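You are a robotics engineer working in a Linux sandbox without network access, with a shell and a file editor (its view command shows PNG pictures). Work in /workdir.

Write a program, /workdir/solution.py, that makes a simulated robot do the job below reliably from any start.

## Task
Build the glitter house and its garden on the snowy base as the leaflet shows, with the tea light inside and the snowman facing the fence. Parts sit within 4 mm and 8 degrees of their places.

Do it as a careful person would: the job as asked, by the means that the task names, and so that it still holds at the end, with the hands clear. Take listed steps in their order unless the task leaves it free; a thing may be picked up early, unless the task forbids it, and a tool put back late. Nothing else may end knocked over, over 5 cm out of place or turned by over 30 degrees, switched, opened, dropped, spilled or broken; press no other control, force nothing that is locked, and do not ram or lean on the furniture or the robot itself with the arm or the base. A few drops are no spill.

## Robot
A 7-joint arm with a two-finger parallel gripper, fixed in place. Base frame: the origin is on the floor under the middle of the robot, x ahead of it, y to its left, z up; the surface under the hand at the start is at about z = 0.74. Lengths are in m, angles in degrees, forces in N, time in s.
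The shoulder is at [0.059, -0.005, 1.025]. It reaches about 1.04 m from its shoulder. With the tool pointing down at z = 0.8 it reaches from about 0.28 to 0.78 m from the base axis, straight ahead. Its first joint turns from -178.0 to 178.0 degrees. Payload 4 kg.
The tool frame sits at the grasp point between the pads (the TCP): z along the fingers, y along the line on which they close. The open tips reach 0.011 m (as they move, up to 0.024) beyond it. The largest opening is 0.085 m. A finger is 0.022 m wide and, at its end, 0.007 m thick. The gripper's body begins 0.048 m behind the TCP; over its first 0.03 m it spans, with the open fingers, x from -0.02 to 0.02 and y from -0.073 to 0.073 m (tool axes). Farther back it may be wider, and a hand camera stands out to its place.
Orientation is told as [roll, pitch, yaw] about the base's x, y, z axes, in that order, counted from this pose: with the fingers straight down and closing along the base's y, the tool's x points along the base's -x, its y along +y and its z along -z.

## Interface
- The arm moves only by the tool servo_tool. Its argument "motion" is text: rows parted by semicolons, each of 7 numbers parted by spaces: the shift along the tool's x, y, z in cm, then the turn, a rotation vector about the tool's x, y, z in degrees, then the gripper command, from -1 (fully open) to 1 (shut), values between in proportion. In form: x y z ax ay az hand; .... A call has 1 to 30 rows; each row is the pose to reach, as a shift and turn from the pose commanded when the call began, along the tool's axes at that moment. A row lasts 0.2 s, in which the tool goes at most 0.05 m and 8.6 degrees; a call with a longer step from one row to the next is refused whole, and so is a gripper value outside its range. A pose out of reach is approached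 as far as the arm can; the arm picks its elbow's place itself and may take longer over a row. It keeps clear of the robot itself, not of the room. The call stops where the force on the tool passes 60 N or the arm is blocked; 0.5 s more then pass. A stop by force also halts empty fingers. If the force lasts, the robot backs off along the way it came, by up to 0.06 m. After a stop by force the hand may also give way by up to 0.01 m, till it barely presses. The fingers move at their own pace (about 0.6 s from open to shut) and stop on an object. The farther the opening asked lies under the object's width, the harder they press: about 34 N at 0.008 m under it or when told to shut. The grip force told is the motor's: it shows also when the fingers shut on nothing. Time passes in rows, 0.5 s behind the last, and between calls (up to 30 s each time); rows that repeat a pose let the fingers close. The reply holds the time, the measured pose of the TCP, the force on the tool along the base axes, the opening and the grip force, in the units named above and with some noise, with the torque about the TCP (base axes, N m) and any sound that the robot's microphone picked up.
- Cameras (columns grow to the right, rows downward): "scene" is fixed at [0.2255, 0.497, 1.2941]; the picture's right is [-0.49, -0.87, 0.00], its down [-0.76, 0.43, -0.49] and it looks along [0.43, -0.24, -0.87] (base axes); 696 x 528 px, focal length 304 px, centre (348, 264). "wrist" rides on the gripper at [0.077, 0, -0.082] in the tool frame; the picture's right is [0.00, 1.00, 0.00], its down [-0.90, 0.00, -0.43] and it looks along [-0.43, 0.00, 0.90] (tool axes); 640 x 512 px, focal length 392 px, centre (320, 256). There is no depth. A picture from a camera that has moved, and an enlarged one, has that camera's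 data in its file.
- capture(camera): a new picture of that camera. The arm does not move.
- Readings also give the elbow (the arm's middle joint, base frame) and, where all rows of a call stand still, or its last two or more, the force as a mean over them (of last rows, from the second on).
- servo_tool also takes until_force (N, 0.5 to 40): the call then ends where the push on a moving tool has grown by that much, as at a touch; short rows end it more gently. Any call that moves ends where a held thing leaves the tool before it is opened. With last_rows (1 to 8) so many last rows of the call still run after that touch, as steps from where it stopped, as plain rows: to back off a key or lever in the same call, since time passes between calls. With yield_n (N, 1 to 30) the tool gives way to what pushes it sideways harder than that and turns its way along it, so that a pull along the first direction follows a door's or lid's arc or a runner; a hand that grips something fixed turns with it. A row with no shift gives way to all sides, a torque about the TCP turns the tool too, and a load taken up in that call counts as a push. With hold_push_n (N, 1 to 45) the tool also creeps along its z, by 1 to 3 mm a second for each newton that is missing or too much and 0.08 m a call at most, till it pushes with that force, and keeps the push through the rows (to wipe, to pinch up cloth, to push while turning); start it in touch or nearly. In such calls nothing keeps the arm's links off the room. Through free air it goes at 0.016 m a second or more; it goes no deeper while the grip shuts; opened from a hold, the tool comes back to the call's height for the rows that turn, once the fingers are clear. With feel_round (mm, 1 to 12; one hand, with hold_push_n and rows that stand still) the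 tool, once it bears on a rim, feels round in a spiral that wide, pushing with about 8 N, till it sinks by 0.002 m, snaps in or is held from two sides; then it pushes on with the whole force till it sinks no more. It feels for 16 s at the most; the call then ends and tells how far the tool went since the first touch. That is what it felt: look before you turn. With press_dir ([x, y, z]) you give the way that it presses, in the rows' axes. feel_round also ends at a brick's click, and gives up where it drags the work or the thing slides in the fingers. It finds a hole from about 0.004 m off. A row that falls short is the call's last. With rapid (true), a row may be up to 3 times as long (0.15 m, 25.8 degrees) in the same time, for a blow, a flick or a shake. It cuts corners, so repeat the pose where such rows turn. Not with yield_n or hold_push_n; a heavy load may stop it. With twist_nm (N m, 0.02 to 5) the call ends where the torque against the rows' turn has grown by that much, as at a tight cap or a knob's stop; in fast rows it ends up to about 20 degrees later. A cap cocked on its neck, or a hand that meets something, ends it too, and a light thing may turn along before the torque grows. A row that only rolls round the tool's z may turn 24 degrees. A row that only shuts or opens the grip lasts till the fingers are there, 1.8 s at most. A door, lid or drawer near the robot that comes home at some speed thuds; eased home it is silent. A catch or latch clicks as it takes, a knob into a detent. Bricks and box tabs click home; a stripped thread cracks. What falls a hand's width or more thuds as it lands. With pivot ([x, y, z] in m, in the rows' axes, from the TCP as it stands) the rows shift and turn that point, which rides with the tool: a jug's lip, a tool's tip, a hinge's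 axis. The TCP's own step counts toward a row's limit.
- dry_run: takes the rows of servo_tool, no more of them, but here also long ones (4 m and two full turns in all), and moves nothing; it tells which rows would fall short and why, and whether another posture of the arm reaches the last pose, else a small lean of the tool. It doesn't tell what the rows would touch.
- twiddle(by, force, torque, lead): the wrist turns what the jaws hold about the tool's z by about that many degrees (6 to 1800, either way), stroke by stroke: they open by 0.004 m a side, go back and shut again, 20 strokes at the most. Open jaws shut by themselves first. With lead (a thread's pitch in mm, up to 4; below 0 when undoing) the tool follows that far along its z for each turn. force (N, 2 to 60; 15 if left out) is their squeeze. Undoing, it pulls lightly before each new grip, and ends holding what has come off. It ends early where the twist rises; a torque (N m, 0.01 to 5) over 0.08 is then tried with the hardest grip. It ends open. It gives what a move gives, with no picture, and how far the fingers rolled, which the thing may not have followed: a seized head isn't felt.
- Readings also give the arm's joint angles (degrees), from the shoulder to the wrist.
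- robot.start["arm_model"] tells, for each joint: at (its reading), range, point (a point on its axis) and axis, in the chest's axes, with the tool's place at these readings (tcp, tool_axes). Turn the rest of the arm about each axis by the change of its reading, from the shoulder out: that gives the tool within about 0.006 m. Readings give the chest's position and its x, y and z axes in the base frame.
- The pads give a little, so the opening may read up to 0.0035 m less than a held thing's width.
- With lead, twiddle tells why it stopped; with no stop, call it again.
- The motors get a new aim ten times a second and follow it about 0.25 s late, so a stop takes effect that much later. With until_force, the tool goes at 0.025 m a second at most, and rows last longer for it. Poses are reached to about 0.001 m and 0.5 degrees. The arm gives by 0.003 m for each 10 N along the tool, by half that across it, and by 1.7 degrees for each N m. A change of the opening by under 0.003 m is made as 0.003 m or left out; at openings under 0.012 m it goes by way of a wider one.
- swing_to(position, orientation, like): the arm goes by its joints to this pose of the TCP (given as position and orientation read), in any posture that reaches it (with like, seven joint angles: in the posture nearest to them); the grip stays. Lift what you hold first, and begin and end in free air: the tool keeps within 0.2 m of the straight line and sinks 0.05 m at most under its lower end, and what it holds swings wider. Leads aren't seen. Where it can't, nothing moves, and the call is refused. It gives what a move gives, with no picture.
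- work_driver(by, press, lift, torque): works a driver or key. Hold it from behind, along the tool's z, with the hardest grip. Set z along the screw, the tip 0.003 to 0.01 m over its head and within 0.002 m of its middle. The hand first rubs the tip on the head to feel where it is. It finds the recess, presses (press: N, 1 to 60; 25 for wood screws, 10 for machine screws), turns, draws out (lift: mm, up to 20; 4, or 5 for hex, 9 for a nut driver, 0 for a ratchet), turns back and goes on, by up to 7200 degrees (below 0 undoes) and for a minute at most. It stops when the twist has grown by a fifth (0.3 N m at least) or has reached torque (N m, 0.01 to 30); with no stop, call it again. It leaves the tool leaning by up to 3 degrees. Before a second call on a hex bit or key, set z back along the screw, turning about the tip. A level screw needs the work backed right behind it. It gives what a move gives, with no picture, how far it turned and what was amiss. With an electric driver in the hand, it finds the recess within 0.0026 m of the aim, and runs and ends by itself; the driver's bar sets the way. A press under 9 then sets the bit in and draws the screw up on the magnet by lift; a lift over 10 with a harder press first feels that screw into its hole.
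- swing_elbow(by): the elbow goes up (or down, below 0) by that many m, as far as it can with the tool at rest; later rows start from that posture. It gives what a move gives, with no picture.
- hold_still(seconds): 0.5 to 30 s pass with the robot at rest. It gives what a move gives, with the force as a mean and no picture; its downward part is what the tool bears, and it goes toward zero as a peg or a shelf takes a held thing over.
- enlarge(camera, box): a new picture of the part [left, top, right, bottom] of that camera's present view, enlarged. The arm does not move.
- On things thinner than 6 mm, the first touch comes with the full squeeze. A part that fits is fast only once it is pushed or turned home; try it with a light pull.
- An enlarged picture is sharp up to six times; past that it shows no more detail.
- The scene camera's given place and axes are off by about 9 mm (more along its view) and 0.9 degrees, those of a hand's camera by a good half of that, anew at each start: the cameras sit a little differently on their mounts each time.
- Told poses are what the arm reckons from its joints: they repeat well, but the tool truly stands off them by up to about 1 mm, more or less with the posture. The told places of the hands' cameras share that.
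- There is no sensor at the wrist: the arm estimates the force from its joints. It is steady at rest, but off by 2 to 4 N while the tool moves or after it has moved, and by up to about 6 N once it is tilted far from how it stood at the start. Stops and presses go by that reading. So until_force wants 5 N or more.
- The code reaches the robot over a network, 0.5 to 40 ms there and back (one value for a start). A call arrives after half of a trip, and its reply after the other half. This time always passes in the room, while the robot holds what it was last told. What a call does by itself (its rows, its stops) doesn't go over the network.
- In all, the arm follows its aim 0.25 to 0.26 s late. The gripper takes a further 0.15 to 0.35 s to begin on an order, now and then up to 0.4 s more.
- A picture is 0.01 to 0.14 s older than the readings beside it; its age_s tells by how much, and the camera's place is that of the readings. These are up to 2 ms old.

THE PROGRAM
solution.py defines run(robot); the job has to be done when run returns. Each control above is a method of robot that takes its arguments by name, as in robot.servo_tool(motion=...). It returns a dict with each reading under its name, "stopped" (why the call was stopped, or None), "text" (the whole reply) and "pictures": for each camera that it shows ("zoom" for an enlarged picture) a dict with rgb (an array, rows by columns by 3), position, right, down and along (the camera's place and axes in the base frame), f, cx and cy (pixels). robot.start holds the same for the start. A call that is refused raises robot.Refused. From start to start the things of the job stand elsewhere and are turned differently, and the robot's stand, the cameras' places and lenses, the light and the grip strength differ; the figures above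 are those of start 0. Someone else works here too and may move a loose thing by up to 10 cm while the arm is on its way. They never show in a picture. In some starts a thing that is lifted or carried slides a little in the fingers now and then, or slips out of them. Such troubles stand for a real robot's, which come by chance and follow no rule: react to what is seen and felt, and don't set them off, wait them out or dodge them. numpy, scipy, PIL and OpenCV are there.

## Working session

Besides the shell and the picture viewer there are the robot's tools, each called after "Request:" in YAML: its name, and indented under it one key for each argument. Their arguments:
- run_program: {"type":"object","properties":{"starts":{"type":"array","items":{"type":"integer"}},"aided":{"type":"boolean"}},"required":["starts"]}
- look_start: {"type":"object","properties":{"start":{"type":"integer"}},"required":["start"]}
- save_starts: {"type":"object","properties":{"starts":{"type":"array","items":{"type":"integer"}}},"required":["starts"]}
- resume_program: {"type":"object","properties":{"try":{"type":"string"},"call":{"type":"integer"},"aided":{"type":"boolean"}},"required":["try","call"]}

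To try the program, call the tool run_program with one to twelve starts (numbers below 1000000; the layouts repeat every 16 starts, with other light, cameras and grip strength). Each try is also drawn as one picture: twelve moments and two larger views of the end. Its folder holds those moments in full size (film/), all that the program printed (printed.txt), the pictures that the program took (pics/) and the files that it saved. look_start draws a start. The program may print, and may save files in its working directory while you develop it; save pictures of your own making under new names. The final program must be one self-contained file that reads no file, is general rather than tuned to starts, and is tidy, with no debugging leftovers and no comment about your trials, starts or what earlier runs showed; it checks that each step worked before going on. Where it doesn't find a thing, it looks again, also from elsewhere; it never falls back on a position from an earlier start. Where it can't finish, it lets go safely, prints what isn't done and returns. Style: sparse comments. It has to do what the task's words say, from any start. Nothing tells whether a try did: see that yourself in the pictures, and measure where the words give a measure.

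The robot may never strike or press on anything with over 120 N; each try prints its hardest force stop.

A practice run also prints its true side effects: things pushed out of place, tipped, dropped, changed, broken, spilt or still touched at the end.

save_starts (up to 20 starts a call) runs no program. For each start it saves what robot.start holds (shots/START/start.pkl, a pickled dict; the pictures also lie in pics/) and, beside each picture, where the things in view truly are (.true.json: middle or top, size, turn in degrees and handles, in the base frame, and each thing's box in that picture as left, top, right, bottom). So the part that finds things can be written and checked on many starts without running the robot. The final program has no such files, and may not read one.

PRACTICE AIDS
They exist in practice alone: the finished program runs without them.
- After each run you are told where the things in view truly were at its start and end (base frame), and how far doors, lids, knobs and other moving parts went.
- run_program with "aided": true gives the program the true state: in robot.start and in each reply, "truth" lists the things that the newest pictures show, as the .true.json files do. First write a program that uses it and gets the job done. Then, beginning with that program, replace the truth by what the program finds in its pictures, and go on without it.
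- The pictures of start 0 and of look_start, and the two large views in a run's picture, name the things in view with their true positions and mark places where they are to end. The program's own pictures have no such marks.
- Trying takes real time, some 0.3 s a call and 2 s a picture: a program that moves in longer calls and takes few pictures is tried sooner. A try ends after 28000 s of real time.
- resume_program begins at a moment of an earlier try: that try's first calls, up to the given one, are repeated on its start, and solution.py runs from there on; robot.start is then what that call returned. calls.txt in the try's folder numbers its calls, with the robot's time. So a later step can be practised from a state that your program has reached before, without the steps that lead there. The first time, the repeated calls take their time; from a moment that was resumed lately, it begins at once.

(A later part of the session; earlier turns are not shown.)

```bash
cd /workdir && wc -l src/* && cat dev/build.sh
```

```text
  393 src/a_kit.py
  220 src/b_arm.py
  181 src/c_eyes.py
  257 src/d_match.py
  279 src/e_bench.py
  141 src/f_plan.py
  504 src/g_job.py
 1975 total
#!/bin/sh
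# build.sh -> build/sol.py and solution.py with dev overlay; build.sh final -> clean solution.py
cd /workdir; cat src/*.py > build/sol.py
if [ "$1" = final ]; then cp build/sol.py solution.py; else cat build/sol.py dev/hook.py $1 > solution.py; fi
python3 -m py_compile solution.py
```

```bash
cd /workdir && cat src/a_kit.py src/b_arm.py
```

```text
"""Builds the glitter house and its garden on the snowy base, in the leaflet's order.

The hand camera is calibrated on the base. Parts are found by matching small solid models
to its pictures, gripped where the hand has room and reach, measured again in the fingers,
set into their sockets by feel, and checked. What has moved, tipped or dropped is looked
for again and stood up.
"""
from collections import Counter, defaultdict
from contextlib import suppress
from functools import cache, cached_property

import cv2
import numpy as np
from scipy import ndimage
from scipy.spatial import ConvexHull
from scipy.spatial.transform import Rotation

MM = 0.001
X, Y, Z = np.eye(3)
UPRIGHT = [np.eye(3)]
TABLE_GUESS = 0.74
BOARD = 18 * MM  # height of the base and of the rack
DEPTH = 11 * MM  # of sockets and slots


class Setback(Exception):
    """A step did not work out; it may be tried afresh."""


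# ---------------------------------------------------------------- poses

def turn(axis, degrees):
    return cv2.Rodrigues(np.radians(np.multiply(axis, degrees), dtype=float))[0]


def rotvec(rot):
    return Rotation.from_matrix(rot).as_rotvec(degrees=True)


def pose(place=(0, 0, 0), rot=np.eye(3)):
    out = np.eye(4)
    out[:3, :3], out[:3, 3] = rot, place
    return out


def spin(degrees, place=(0, 0, 0)):
    return pose(place, turn(Z, degrees))


def shifted(frame, by):
    return pose(frame[:3, 3] + by, frame[:3, :3])


def inverse(frame):
    return pose(-frame[:3, 3] @ frame[:3, :3], frame[:3, :3].T)


def apply(frame, points):
    return points @ frame[:3, :3].T + frame[:3, 3]


def norm(vectors):
    return np.sqrt(np.square(vectors).sum(-1))


def unit(vectors):
    return vectors / (norm(vectors)[..., None] + 1e-12)


def angle(a, b):
    return np.degrees(np.arccos(np.clip(unit(a) @ unit(b), -1, 1)))


def wrap(degrees):
    return (degrees + 180) % 360 - 180


def yaw_of(frame):
    return np.degrees(np.arctan2(frame[1, 0], frame[0, 0]))


def gap(a, b):
    """Distance and angle between two poses."""
    return norm(a[:3, 3] - b[:3, 3]), norm(rotvec(a[:3, :3].T @ b[:3, :3]))


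def grid(centre, half, step):
    ticks = np.arange(-half, half + step / 2, step)
    return np.stack(np.meshgrid(centre[0] + ticks, centre[1] + ticks), -1).reshape(-1, 2)


# ---------------------------------------------------------------- the kit, in mm

class Piece:
    """A convex solid of one colour."""

    def __init__(self, colour, corners):
        self.colour = colour
        self.corners = np.array(corners, float) * MM
        self.hull = ConvexHull(self.corners)
        self.planes = np.unique(self.hull.equations.round(6), axis=0)
        self.centre = self.corners.mean(0)
        self.radius = norm(self.corners - self.centre).max()

    def skin(self, spacing):
        """Evenly spread surface points and their normals."""
        a, b, c = self.corners[self.hull.simplices].transpose(1, 0, 2)
        area = np.cumsum(norm(np.cross(b - a, c - a))) / 2
        k = np.arange(max(int(area[-1] / spacing ** 2), 1)) + 0.5
        face = np.searchsorted(area, k / len(k) * area[-1])
        u, v = np.sqrt(k * 0.754878 % 1)[:, None], (k * 0.56984 % 1)[:, None]
        points = a[face] * (1 - u) + b[face] * u * (1 - v) + c[face] * u * v
        return points, self.hull.equations[face, :3]

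    def contains(self, points):
        return (points @ self.planes[:, :3].T + self.planes[:, 3]).max(1) < 0.02 * MM


def box(colour, xs, ys, zs):
    return Piece(colour, [(x, y, z) for x in xs for y in ys for z in zs])


def slab(colour, outline, ys):
    return Piece(colour, [(x, y, z) for x, z in outline for y in ys])


def circle(radius, count=24, at=(0, 0)):
    a = np.arange(count) * 2 * np.pi / count
    return np.c_[at[0] + radius * np.cos(a), at[1] + radius * np.sin(a)]


def lathe(colour, *rings):
    return Piece(colour, [(x, y, z) for radius, z in rings for x, y in circle(radius)])


def ball(colour, radius, z):
    return lathe(colour, *[(radius * np.cos(a), z + radius * np.sin(a)) for a in np.linspace(-1.4, 1.4, 11)])


def board(colour, half_x, half_y, rounding):
    rim = [(x + np.sign(x) * (half_x - rounding), y + np.sign(y) * (half_y - rounding))
           for x, y in circle(rounding, 24) @ turn(Z, 7.5)[:2, :2]]
    return Piece(colour, [(x, y, z) for x, y in rim for z in (0, BOARD / MM)])


class Grip:
    """The fingers close along `axis` on `centre`, with their tips `beyond` mm past it (the first is best).

    They may come in at any of `tilts` about that axis, counted from straight above.
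    """

    def __init__(self, centre, axis, width, beyond, cost=0.0, tilts=range(-180, 180, 10)):
        self.centre, self.axis = np.multiply(centre, MM), np.array(axis, float)
        self.width, self.beyond, self.cost, self.tilts = width * MM, np.multiply(beyond, MM), cost, tilts


class Shape:
    """A kind of thing. It looks the same in `folds` turns about its z (24 stands for round)."""

    def __init__(self, pieces, folds=1, grips=(), soft=False, panel=False, spacing=2.5):
        self.pieces, self.folds, self.grips, self.soft, self.panel = pieces, folds, grips, soft, panel
        self.corners = np.vstack([p.corners for p in pieces])
        self.height = self.corners[:, 2].max()
        self.middle = (self.corners.min(0) + self.corners.max(0)) / 2
        self.radius = norm(self.corners - self.middle).max()
        self.spacing = spacing * MM
        points, normals, colours = [], [], []
        for piece in pieces:
            p, n = piece.skin(self.spacing)
            bare = ~np.any([other.contains(p + 0.05 * MM * n) for other in pieces], axis=0)
            points.append(p[bare]), normals.append(n[bare]), colours.extend([piece.colour] * bare.sum())
        self.skin, self.normals, self.colours = np.vstack(points), np.vstack(normals), np.array(colours)
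        self.cloud = np.vstack([self.skin] + [p.corners[::1 + len(p.corners) // 50] for p in pieces])

    def twins(self, frame):
        return [frame @ spin(360 * k / self.folds) for k in range(self.folds)]

    @cache
    def rests(self):
        """The turns that bring it from upright to the other ways in which it can lie."""
        centre = np.average([p.centre for p in self.pieces], axis=0, weights=[p.hull.volume for p in self.pieces])
        downs = [-Z]
        for down in np.unique(ConvexHull(self.corners).equations[:, :3].round(4), axis=0):
            side = unit(np.cross(down, (1, 2, 3)))
            rocked = down + circle(0.15, 12) @ [side, np.cross(down, side)]
            heights = ((self.corners - centre) @ unit(np.vstack([down, rocked])).T).max(0)
            twins = np.array([twin[:3, :3] @ down for twin in self.twins(np.eye(4))])
            steady = heights[0] < (5 * MM if self.panel else heights.min() + 0.1 * MM)
            if steady and (twins @ np.transpose(downs)).max() < 0.85:
                downs.append(down)
        return [turn(unit(np.cross(down, -Z) + 1e-6 * X), angle(down, -Z)) for down in downs[1:]]


def tree(colour, radius, height, grip_z, width):
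    radii, zs = np.linspace(radius, 3, 6), np.linspace(14, height, 6)
    tiers = [lathe(colour, (radii[k], zs[k]), (radii[k + 1] - 1.2, zs[k + 1])) for k in range(4)]
    top = lathe(colour, (radii[4], zs[4]), (1.3, height - 1.2), (0.2, height))
    grips, edge, taper = [], np.linspace(0, 11, 12), radius / (height - 14)
    for tilt in range(0, 91, 10):  # tilted pads meet the cone where it is wider
        down, aside = edge * np.sin(np.radians(tilt)), edge * np.cos(np.radians(tilt))
        met = 2 * np.sqrt(((width / 2 + taper * down) ** 2 - aside ** 2).max())
        grips.append(Grip((0, 0, grip_z), Y, met, [0], tilts={tilt, -tilt}))
    return Shape([lathe('trunk', (9, 0), (9, 14)), *tiers, top], 24, grips, soft=True)


def panel(colour, pieces, folds, grips, width, z):
    """A flat part with a tab. It is held by its faces, or else by its edges.

    When it lies flat, the pads' lowest corners reach down to its underside.
    """
    by_edges = [Grip((0, 0, z), X, width, [5], 4, range(-20, 21, 10))]
    for tilt in [*range(-130, -19, 10), *range(20, 131, 10)]:
        ahead = turn(X, tilt) @ -Z
        down = np.sign(ahead[1]) * Y
        corner = 11 * unit((down - ahead * (ahead @ down)).round(6))
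        by_edges.append(Grip(z * Z + 1.5 * down - corner, X, width, [0], 4.5, [tilt]))
    return Shape([box(colour, (-15, 15), (-1.5, 1.5), (0, 11))] + pieces, folds, grips + by_edges, panel=True)


def window(x, z, half_x, half_z):
    return box('yellow', (x - half_x, x + half_x), (-1.7, 1.7), (z - half_z, z + half_z))


def gable(pieces, folds, places):
    face = slab('pink', [(-32, 11), (32, 11), (32, 59), (0, 91), (-32, 59)], (-1.5, 1.5))
    grips = [Grip((s * x, 0, z), Y, 3, [8, 5], x / 20) for x, z in places for s in ((-1, 1) if x else (1,))]
    return panel('pink', [face] + pieces, folds, grips, 64, 40)


def roof():
    pieces = [box('pink', (-8, 8), (-8, 8), (42, 66.5)), box('snow', (-8.3, 8.3), (-8.3, 8.3), (66.5, 68))]
    for s in (-1, 1):
        pieces.append(slab('red', [(0, 42), (0, 45.5), (42 * s, 3.5), (42 * s, 0)], (-39, 39)))
        pieces.append(slab('snow', [(0, 45.5), (0, 46.1), (16 * s, 30.1), (16 * s, 29.5)], (-39, 39)))
    by_chimney = [Grip((0, 0, 59), axis, 16, [10, 6, 2, -2]) for axis in (X, Y)]
    by_slope = [Grip((32 * s, y, 11.7), unit(s * X + Z), 2.5, [5], 4) for s in (-1, 1) for y in (-28, 0, 28)]
    return Shape(pieces, 2, by_chimney + by_slope + [Grip((0, 0, 38), Y, 78, [10, 6], 4)])


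def snowman():
    nose = Piece('carrot', [(0, -14.2, 45)] + [(x, -8.3, z) for x, z in circle(1.7, 8, (0, 45))])
    pieces = [box('grey', (-9, 9), (-9, 9), (0, 13)), ball('snow', 12.2, 24.5), ball('snow', 8.8, 43.5),
              lathe('red', (8, 34.5), (8, 38)), lathe('black', (8.4, 50.5), (8.4, 52)),
              lathe('black', (6, 52), (6, 61)), nose]
    return Shape(pieces, 1, [Grip((0, 0, 24.5), turn(Z, a)[:, 0], 24.4, [9, 5, 2]) for a in range(0, 180, 15)])


def fence():
    pickets = [slab('brown', [(x - 2.7, 11), (x + 2.7, 11), (x + 2.7, 32.5), (x, 36), (x - 2.7, 32.5)], (-1.5, 1.5))
               for x in np.linspace(-21.8, 21.8, 6)]
    rails = [box('brown', (-24, 24), (-1.4, 1.4), zs) for zs in ((11, 16.5), (26, 30))]
    grips = [Grip((x, 0, 28), Y, 3, [11, 8, 5], abs(x) / 20) for x in (0, -8.7, 8.7, -15, 15)]
    return panel('brown', pickets + rails, 2, grips, 49, 22)


def leaflet():
    return Shape([Piece('paper', [(x, y + dy, z) for x in (-210, 210) for y, z in ((0, 0), (189, 265))
                                  for dy in (0, 4)])], spacing=9)


SHAPES = {
    'tea light': Shape([lathe('shade', (18.5, 0), (18.5, 22.4)), lathe('cream', (18.4, 22.4), (18, 23)),
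                        lathe('orange', (2, 23), (4, 29), (0.5, 40))], 24,
                       [Grip((0, 0, 19), Y, 37, [6.5, 4, 1, -2]), Grip((0, 0, 12), Y, 37, [6, 3], 2)]),
    'window gable': gable([window(0, 39, 11.3, 11)], 2, [(0, 74), (12, 70), (21, 60)]),
    'door gable': gable([slab('dark green', circle(8.3, 16, (0, 64)), (-3, 3)),
                         slab('dark green', [(-9.5, 11), (9.5, 11), *circle(9.5, 16, (0, 34.5))], (-2, 2))], 1,
                        [(0, 82), (12, 76), (22, 58)]),
    'low wall': panel('pink', [box('pink', (-27.5, 27.5), (-1.5, 1.5), (11, 55)),
                               window(-13, 33.5, 6.8, 8.3), window(13, 33.5, 6.8, 8.3)], 2,
                      [Grip((x, 0, 44), Y, 3, [10, 5, 0, -4], abs(x) / 20) for x in (0, -10, 10, -20, 20)], 55, 33),
    'roof': roof(),
    'green tree': tree('green', 19, 91, 41, 23.3),
    'gold tree': tree('gold', 16, 74, 35, 20.5),
    'blue tree': tree('blue', 14, 61, 30, 18.7),
    'present': Shape([box('red', (-10, 10), (-10, 10), (0, 28)), box('yellow', (-2, 2), (-10.1, 10.1), (0.2, 28.1)),
                      box('yellow', (-10.1, 10.1), (-2, 2), (0.2, 28.1))], 4,
                     [Grip((0, 0, z), axis, 20, [7, 4, 1, -2], cost) for axis in (X, Y)
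                      for z, cost in ((20, 0), (12, 2))], spacing=2),
    'snowman': snowman(),
    'lamp post': Shape([lathe('wood', (9, 0), (9, 14.5)), lathe('black', (5, 14.5), (3, 20)),
                        lathe('black', (3, 20), (3, 51)), lathe('yellow', (7, 51), (7, 64)),
                        lathe('black', (7.9, 64), (1.5, 70))], 24,
                       [Grip((0, 0, 60), Y, 15.6, [10, 5, 1, -2, -5])], spacing=2),
    'fence': fence(),
}
RACK = Shape([board('wood', 37.5, 135, 4)], 2, spacing=5)
RACK_SLOTS = [pose((0, y * MM, BOARD - DEPTH)) for y in range(-115, 116, 46)]
RACKED = ['fence', 'fence', 'low wall', 'low wall', 'door gable', 'window gable']
LEAFLET = leaflet()

# The leaflet's steps: part, socket (x, y, turn) on the base, and the side from which to come in.
STEPS = [
    ('tea light', (-25, 28, 0), (0, 0)),
    ('window gable', (-25, 58, 0), (0, 0)),
    ('low wall', (-55.5, 28, 90), (0, -4)),
    ('low wall', (5.5, 28, 90), (0, -4)),
    ('door gable', (-25, -2, 0), (0, -4)),
    ('roof', (-25, 28, 0), (0, 0)),
    ('blue tree', (-92, 46, 0), (0, 0)),
    ('gold tree', (88, 8, 0), (0, 0)),
    ('green tree', (56, 48, 0), (0, 0)),
    ('present', (86, -50, 0), (0, 0)),
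    ('snowman', (40, -18, 0), (0, 0)),
    ('lamp post', (-88, -16, 0), (0, 0)),
    ('fence', (-72, -58, 0), (0, 0)),
    ('fence', (22, -58, 0), (0, 0)),
]
ROOF_SEAT = BOARD + 38 * MM


def seat_of(name, socket):
    x, y, yaw = socket
    return spin(yaw, (x * MM, y * MM, ROOF_SEAT if name == 'roof' else BOARD - DEPTH))


def base_marks():
    """Outlines of the sockets' mouths and of the path."""
    def oblong(half_x, half_y):
        return np.array([(-half_x, -half_y), (half_x, -half_y), (half_x, half_y), (-half_x, half_y)])

    marks = [('path', oblong(9, 33) + (-25, -42))]
    for name, (x, y, yaw), _ in STEPS:
        if SHAPES[name].panel:
            outline = oblong(16.9, 3.15) @ turn(Z, yaw)[:2, :2]
        elif SHAPES[name].folds == 24:
            outline = circle(21 if name == 'tea light' else 11.1, 12) @ turn(Z, 15)[:2, :2]
        elif name != 'roof':
            outline = oblong(11.75, 11.75) if name == 'present' else oblong(10.75, 10.75)
        else:
            continue
        marks.append(('hole', outline + (x, y)))
    return marks


def base_edges():
    """Points on the borders of the snow, and the way out of the snow at each."""
    rim = np.array([(-112, -76), (-112, 76), (112, 76), (112, -76)])
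    points, normals = [], []
    for outline, spare in [(rim, 9)] + [(outline, 1) for _, outline in base_marks()]:
        for a, b in zip(outline, np.roll(outline, -1, 0)):
            along, length = unit(b - a), norm(b - a) - 2 * spare
            count = max(int(length / 3), 1)
            for k in range(count):
                points.append([*(a + along * (spare + length * (k + 0.5) / count)) * MM, BOARD])
                normals.append([-along[1], along[0], 0])
    return np.array(points), np.array(normals)


BASE = Shape([board('snow', 112, 76, 8)] + [Piece(colour, [(x, y, z) for x, y in outline for z in (17, 18.1)])
                                           for colour, outline in base_marks()], spacing=4)
BASE_EDGES = base_edges()


class Thing:
    """A thing on the table; one that has a holder moves with it."""

    def __init__(self, name, shape, local, holder=None):
        self.name, self.shape, self.local, self.holder = name, shape, local, holder

    @property
    def pose(self):
        return self.local if self.holder is None else self.holder.pose @ self.local

    @property
    def middle(self):
        return apply(self.pose, self.shape.middle)

    def put(self, frame, holder=None):
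        self.holder, self.local = holder, frame if holder is None else inverse(holder.pose) @ frame

    @property
    def tilt(self):
        return angle(self.pose[:3, 2], Z)

    @property
    def cloud(self):
        return apply(self.pose, self.shape.cloud)

    def off(self, goal):
        """Distance and angle from a goal, or from the nearest pose that looks the same."""
        distance = norm(self.middle - apply(goal, self.shape.middle))
        if self.shape.folds == 24:
            return distance, angle(self.pose[:3, 2], goal[:3, 2])
        return distance, min(gap(self.pose, twin)[1] for twin in self.shape.twins(goal))


class Spot(Thing):
    """A place to set a part. It comes down `side` mm off the place until it is just over it."""

    def __init__(self, local, holder=None, cost=0.0, side=(0, 0)):
        super().__init__('spot', None, local, holder)
        self.cost, self.side = cost, np.r_[side, 0] * MM


# ---------------------------------------------------------------- the arm and its hand

FINGERS_DOWN = np.diag([-1.0, 1.0, -1.0])
WIDEST = 85 * MM
CAMERA_AT = np.array([0.077, 0, -0.082])
CAMERA_ALONG = unit(np.array([-0.43, 0, 0.90]))


def tip_reach(opening):
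    """How far the finger tips stand out beyond the TCP."""
    return (np.sqrt(57.15 ** 2 - (opening / MM / 2 - 5.2) ** 2) - 32.8) * MM


def hand_boxes(opening):
    """The +y half of the hand as boxes (centres, half sizes) in the tool frame; the pad is first."""
    y, tip = opening / MM / 2, tip_reach(opening) / MM
    boxes = [((0, y + 3.5, tip - 19), (11, 3.5, 19)), ((0, y + 10, tip - 25), (11, 4, 19)),
             ((0, y + 17, tip - 52), (15, 17, 7)), ((0, 0, -78), (15, 44, 28)), ((0, 0, -200), (38, 38, 96)),
             ((-43, 0, -107), (14, 19, 22)), ((82, 0, -104), (19, 15, 19)), ((40, 0, -160), (41, 46, 24))]
    knuckle = np.array([57 + y / 6, -68 - y * 0.58])
    for start, end, half_x in (((y + 26, tip - 54), knuckle, 14), ((y + 7, tip - 45), (12.7, -81), 19.5)):
        boxes += [((0, *at), (half_x, 7.5, 7.5)) for at in np.linspace(start, end, 5)[1:]]
    return np.array(boxes, float).transpose(1, 0, 2) * MM


def hand_shape(opening, margin=1.2):
    """The part of the hand that its camera can see."""
    pieces = [box('black', *[(c - h - margin, c + h + margin) for c, h in zip(centre * (1, side, 1), half)])
              for centre, half in zip(*hand_boxes(opening) / MM) if centre[2] > -76 for side in (-1, 1)]
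    return Shape(pieces, spacing=1000)


@cache
def hand_cloud(millimetres):
    """Points on the hand's surface at this opening."""
    points = []
    for centre, half in zip(*hand_boxes(millimetres * MM)):
        counts = (2 * half / (3 * MM if centre[2] > -0.03 else 6 * MM)).astype(int) + 2
        cube = np.stack(np.meshgrid(*[np.linspace(-1, 1, n) for n in counts]), -1).reshape(-1, 3)
        points.append(centre + half * cube[abs(cube).max(1) == 1])
    points = np.vstack(points)
    return np.vstack([points[points[:, 1] >= 0] * (1, side, 1) for side in (-1, 1)])


class Hold:
    """One way to hold a shape; `tool` is the tool's pose in the shape's frame."""

    def __init__(self, grip, side, tilt, beyond):
        y, z = grip.axis * side, turn(grip.axis, tilt) @ unit(grip.axis * grip.axis[2] - Z)
        self.tool = pose(grip.centre - z * (tip_reach(grip.width) - beyond), np.c_[np.cross(y, z), y, z])
        self.grip, self.opening = grip, min(grip.width + 11 * MM, WIDEST)
        self.cost = grip.cost + min((grip.beyond[0] - beyond) / (5 * MM), 2)

    def fits(self, shape):
        """Whether the pads alone touch the shape."""
        points = apply(inverse(self.tool), shape.cloud)
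        points[:, 1] = abs(points[:, 1])
        centres, halves = hand_boxes(self.grip.width)
        gaps = (abs(points[:, None] - centres) - halves).max(2).min(0)
        return (shape.soft or gaps[0] > -0.6 * MM) and gaps[1:].min() > 2 * MM

    def room(self, tool):
        """Points on the open hand, and on the finger tips once shut, which may brush the table."""
        y, z = self.grip.width / 2 + 3 * MM, tip_reach(self.grip.width)
        tips = np.array([(x, side * y, z) for x in (-11 * MM, 0, 11 * MM) for side in (-1, 1)])
        return np.vstack([apply(tool, hand_cloud(round(self.opening / MM))), apply(tool, tips) + 1.2 * MM * Z])


@cache
def holds(shape):
    ways = [Hold(grip, side, tilt, beyond) for grip in shape.grips for side in (1, -1)
            for tilt in grip.tilts for beyond in grip.beyond]
    return [hold for hold in ways if hold.fits(shape)]


def way_out(tool):
    """The steepest way up that runs along the pads."""
    return unit(Z - tool[:3, 1] * tool[2, 1])


def tool_pose(place, yaw, pitch=0.0):
    return pose(place, turn(Z, yaw) @ turn(Y, pitch) @ FINGERS_DOWN)


def view_pose(target, yaw, pitch, distance):
    """The tool pose from which the hand camera looks at `target`."""
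    rot = tool_pose(target, yaw, pitch)[:3, :3]
    return pose(target - rot @ (CAMERA_AT + CAMERA_ALONG * distance), rot)


def lean_and_yaw(tool):
    """Splits a tool orientation into a turn about the vertical, followed by a lean."""
    lean = unit(np.cross(-Z, tool[:3, 2])) * angle(-Z, tool[:3, 2])
    return lean, yaw_of(turn(lean, -1) @ tool[:3, :3] @ FINGERS_DOWN)


class Arm:
    def __init__(self, robot):
        self.robot = robot
        model = robot.start['arm_model']
        joints = np.array(model['point'])
        self.shoulder = robot.start['chest position'] + np.r_[joints[0, :2], joints[1, 2]]
        self.upper_arm, self.forearm = norm(joints[3] - joints[1]), norm(joints[5] - joints[3])
        self.hand_length = norm(model['tcp'] - joints[5])
        self.asked = WIDEST
        self.note(robot.start)

    def note(self, reply):
        self.reply = reply
        rot = Rotation.from_euler('xyz', reply['orientation'], degrees=True).as_matrix()
        self.pose = pose(reply['position'], rot @ FINGERS_DOWN)
        self.opening, self.squeeze = reply['opening'], reply['finger_force']
        return reply

    def bearing(self, place):
        return np.degrees(np.arctan2(place[1] - self.shoulder[1], place[0] - self.shoulder[0]))

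    def wrist(self, tool):
        return tool[:3, 3] - self.hand_length * tool[:3, 2]

    def slack(self, tool):
        """How much farther the arm could stretch."""
        return self.upper_arm + self.forearm - norm(self.wrist(tool) - self.shoulder)

    def posture(self, tool):
        """With the elbow up: the forearm's roll, the wrist's bend and the hand's winding (-360 to 0 is allowed)."""
        reach = self.wrist(tool) - self.shoulder
        across, length = unit(np.array([-reach[1], reach[0], 0])), norm(reach)
        cosine = (self.forearm ** 2 + length ** 2 - self.upper_arm ** 2) / (2 * self.forearm * length)
        forearm = turn(across, np.degrees(np.arccos(np.clip(cosine, -1, 1)))) @ reach
        hinge = np.cross(forearm, tool[:3, 2])
        sign = 1 if hinge @ across > 0 else -1
        winding = np.degrees(np.arctan2(-sign * hinge @ tool[:3, 0], sign * hinge @ tool[:3, 1]))
        return angle(sign * hinge, across), sign * angle(forearm, tool[:3, 2]), winding % 360 - 360

    def winding(self, tool):
        return self.posture(tool)[2]

    def within_reach(self, tool, slack=0.012):
        """The same pose, leaned outward as far as the reach demands."""
        axis = turn(Z, self.bearing(tool[:3, 3])) @ -Y
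        for degrees in range(0, 60, 2):
            leaned = pose(tool[:3, 3], turn(axis, degrees) @ tool[:3, :3])
            if self.slack(leaned) >= slack:
                break
        return leaned

    @staticmethod
    def line(start, goal, step, extra_turn=0):
        """Evenly spaced poses from start to goal."""
        (lean0, yaw0), (lean1, yaw1) = lean_and_yaw(start), lean_and_yaw(goal)
        shift, by = goal[:3, 3] - start[:3, 3], wrap(yaw1 - yaw0) + extra_turn
        count = int(max(norm(shift) / step, (abs(by) + norm(lean1 - lean0)) / 7.5)) + 1
        return [pose(start[:3, 3] + shift * s,
                     turn(lean0 + (lean1 - lean0) * s, 1) @ turn(Z, yaw0 + by * s) @ FINGERS_DOWN)
                for s in np.arange(1, count + 1) / count]

    def line_to(self, goal, step):
        """A line from here that turns the hand round the way that the last joint allows."""
        swing = wrap(self.bearing(self.wrist(goal)) - self.bearing(self.wrist(self.pose)))
        by = wrap(lean_and_yaw(goal)[1] - lean_and_yaw(self.pose)[1]) - swing
        by += wrap(self.winding(goal) - self.winding(self.pose) - by)
        extra = min((0, -360, 360), key=lambda extra: max(abs(self.reply['joint angles'][6] + by + extra), 188))
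        return self.line(self.pose, goal, step, extra)

    def rows(self, poses):
        hand = np.clip(1 - 2 * self.asked / WIDEST, -1, 1)
        steps = [inverse(self.pose) @ p for p in poses]
        return '; '.join(' '.join(f'{v:.4f}' for v in (*s[:3, 3] * 100, *rotvec(s[:3, :3]), hand)) for s in steps)

    def follow(self, poses, **options):
        """Goes through the poses; returns why it was stopped, or None."""
        while poses:
            path = self.dense([self.pose] + poses)
            batch, poses = path[:20], path[20:]
            rest = [] if poses or options else [batch[-1]]
            stopped = self.note(self.robot.servo_tool(motion=self.rows(batch + rest), **options))['stopped']
            if stopped:
                return stopped
        return None

    @staticmethod
    def dense(poses):
        out = []
        for a, b in zip(poses, poses[1:]):
            distance, degrees = gap(a, b)
            count = int(max(distance / 0.048, degrees / 8.4)) + 1
            by = rotvec(a[:3, :3].T @ b[:3, :3])
            out += [pose(a[:3, 3] + (b[:3, 3] - a[:3, 3]) * s, a[:3, :3] @ turn(by, s))
                    for s in np.arange(1, count + 1) / count]
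        return out

    def fingers(self, opening):
        self.asked = min(opening, WIDEST)
        self.note(self.robot.servo_tool(motion=self.rows([self.pose] * 4)))

    @property
    def holding(self):
        return self.opening > self.asked + MM

    def raise_elbow(self):
        """Brings the elbow back up if it has wandered to the side."""
        reach = unit(self.wrist(self.pose) - self.shoulder)
        if abs((self.reply['elbow'] - self.shoulder) @ unit(np.cross(reach, Z))) > 0.1:
            self.note(self.robot.swing_elbow(by=0.3))

    @property
    def twisted(self):
        """Whether the wrist has turned over."""
        joints = self.reply['joint angles']
        return abs(joints[4]) > 110

    def swing(self, goal):
        """Goes to a pose in free air by the joints, into the elbow-up posture."""
        orientation = Rotation.from_matrix(goal[:3, :3] @ FINGERS_DOWN).as_euler('xyz', degrees=True)
        like = [self.bearing(goal[:3, 3]), 30, 0, 80, 0, 70, self.winding(goal) + 180]
        self.note(self.robot.swing_to(position=goal[:3, 3].tolist(), orientation=orientation.tolist(),
                                      like=[float(v) for v in like]))
```

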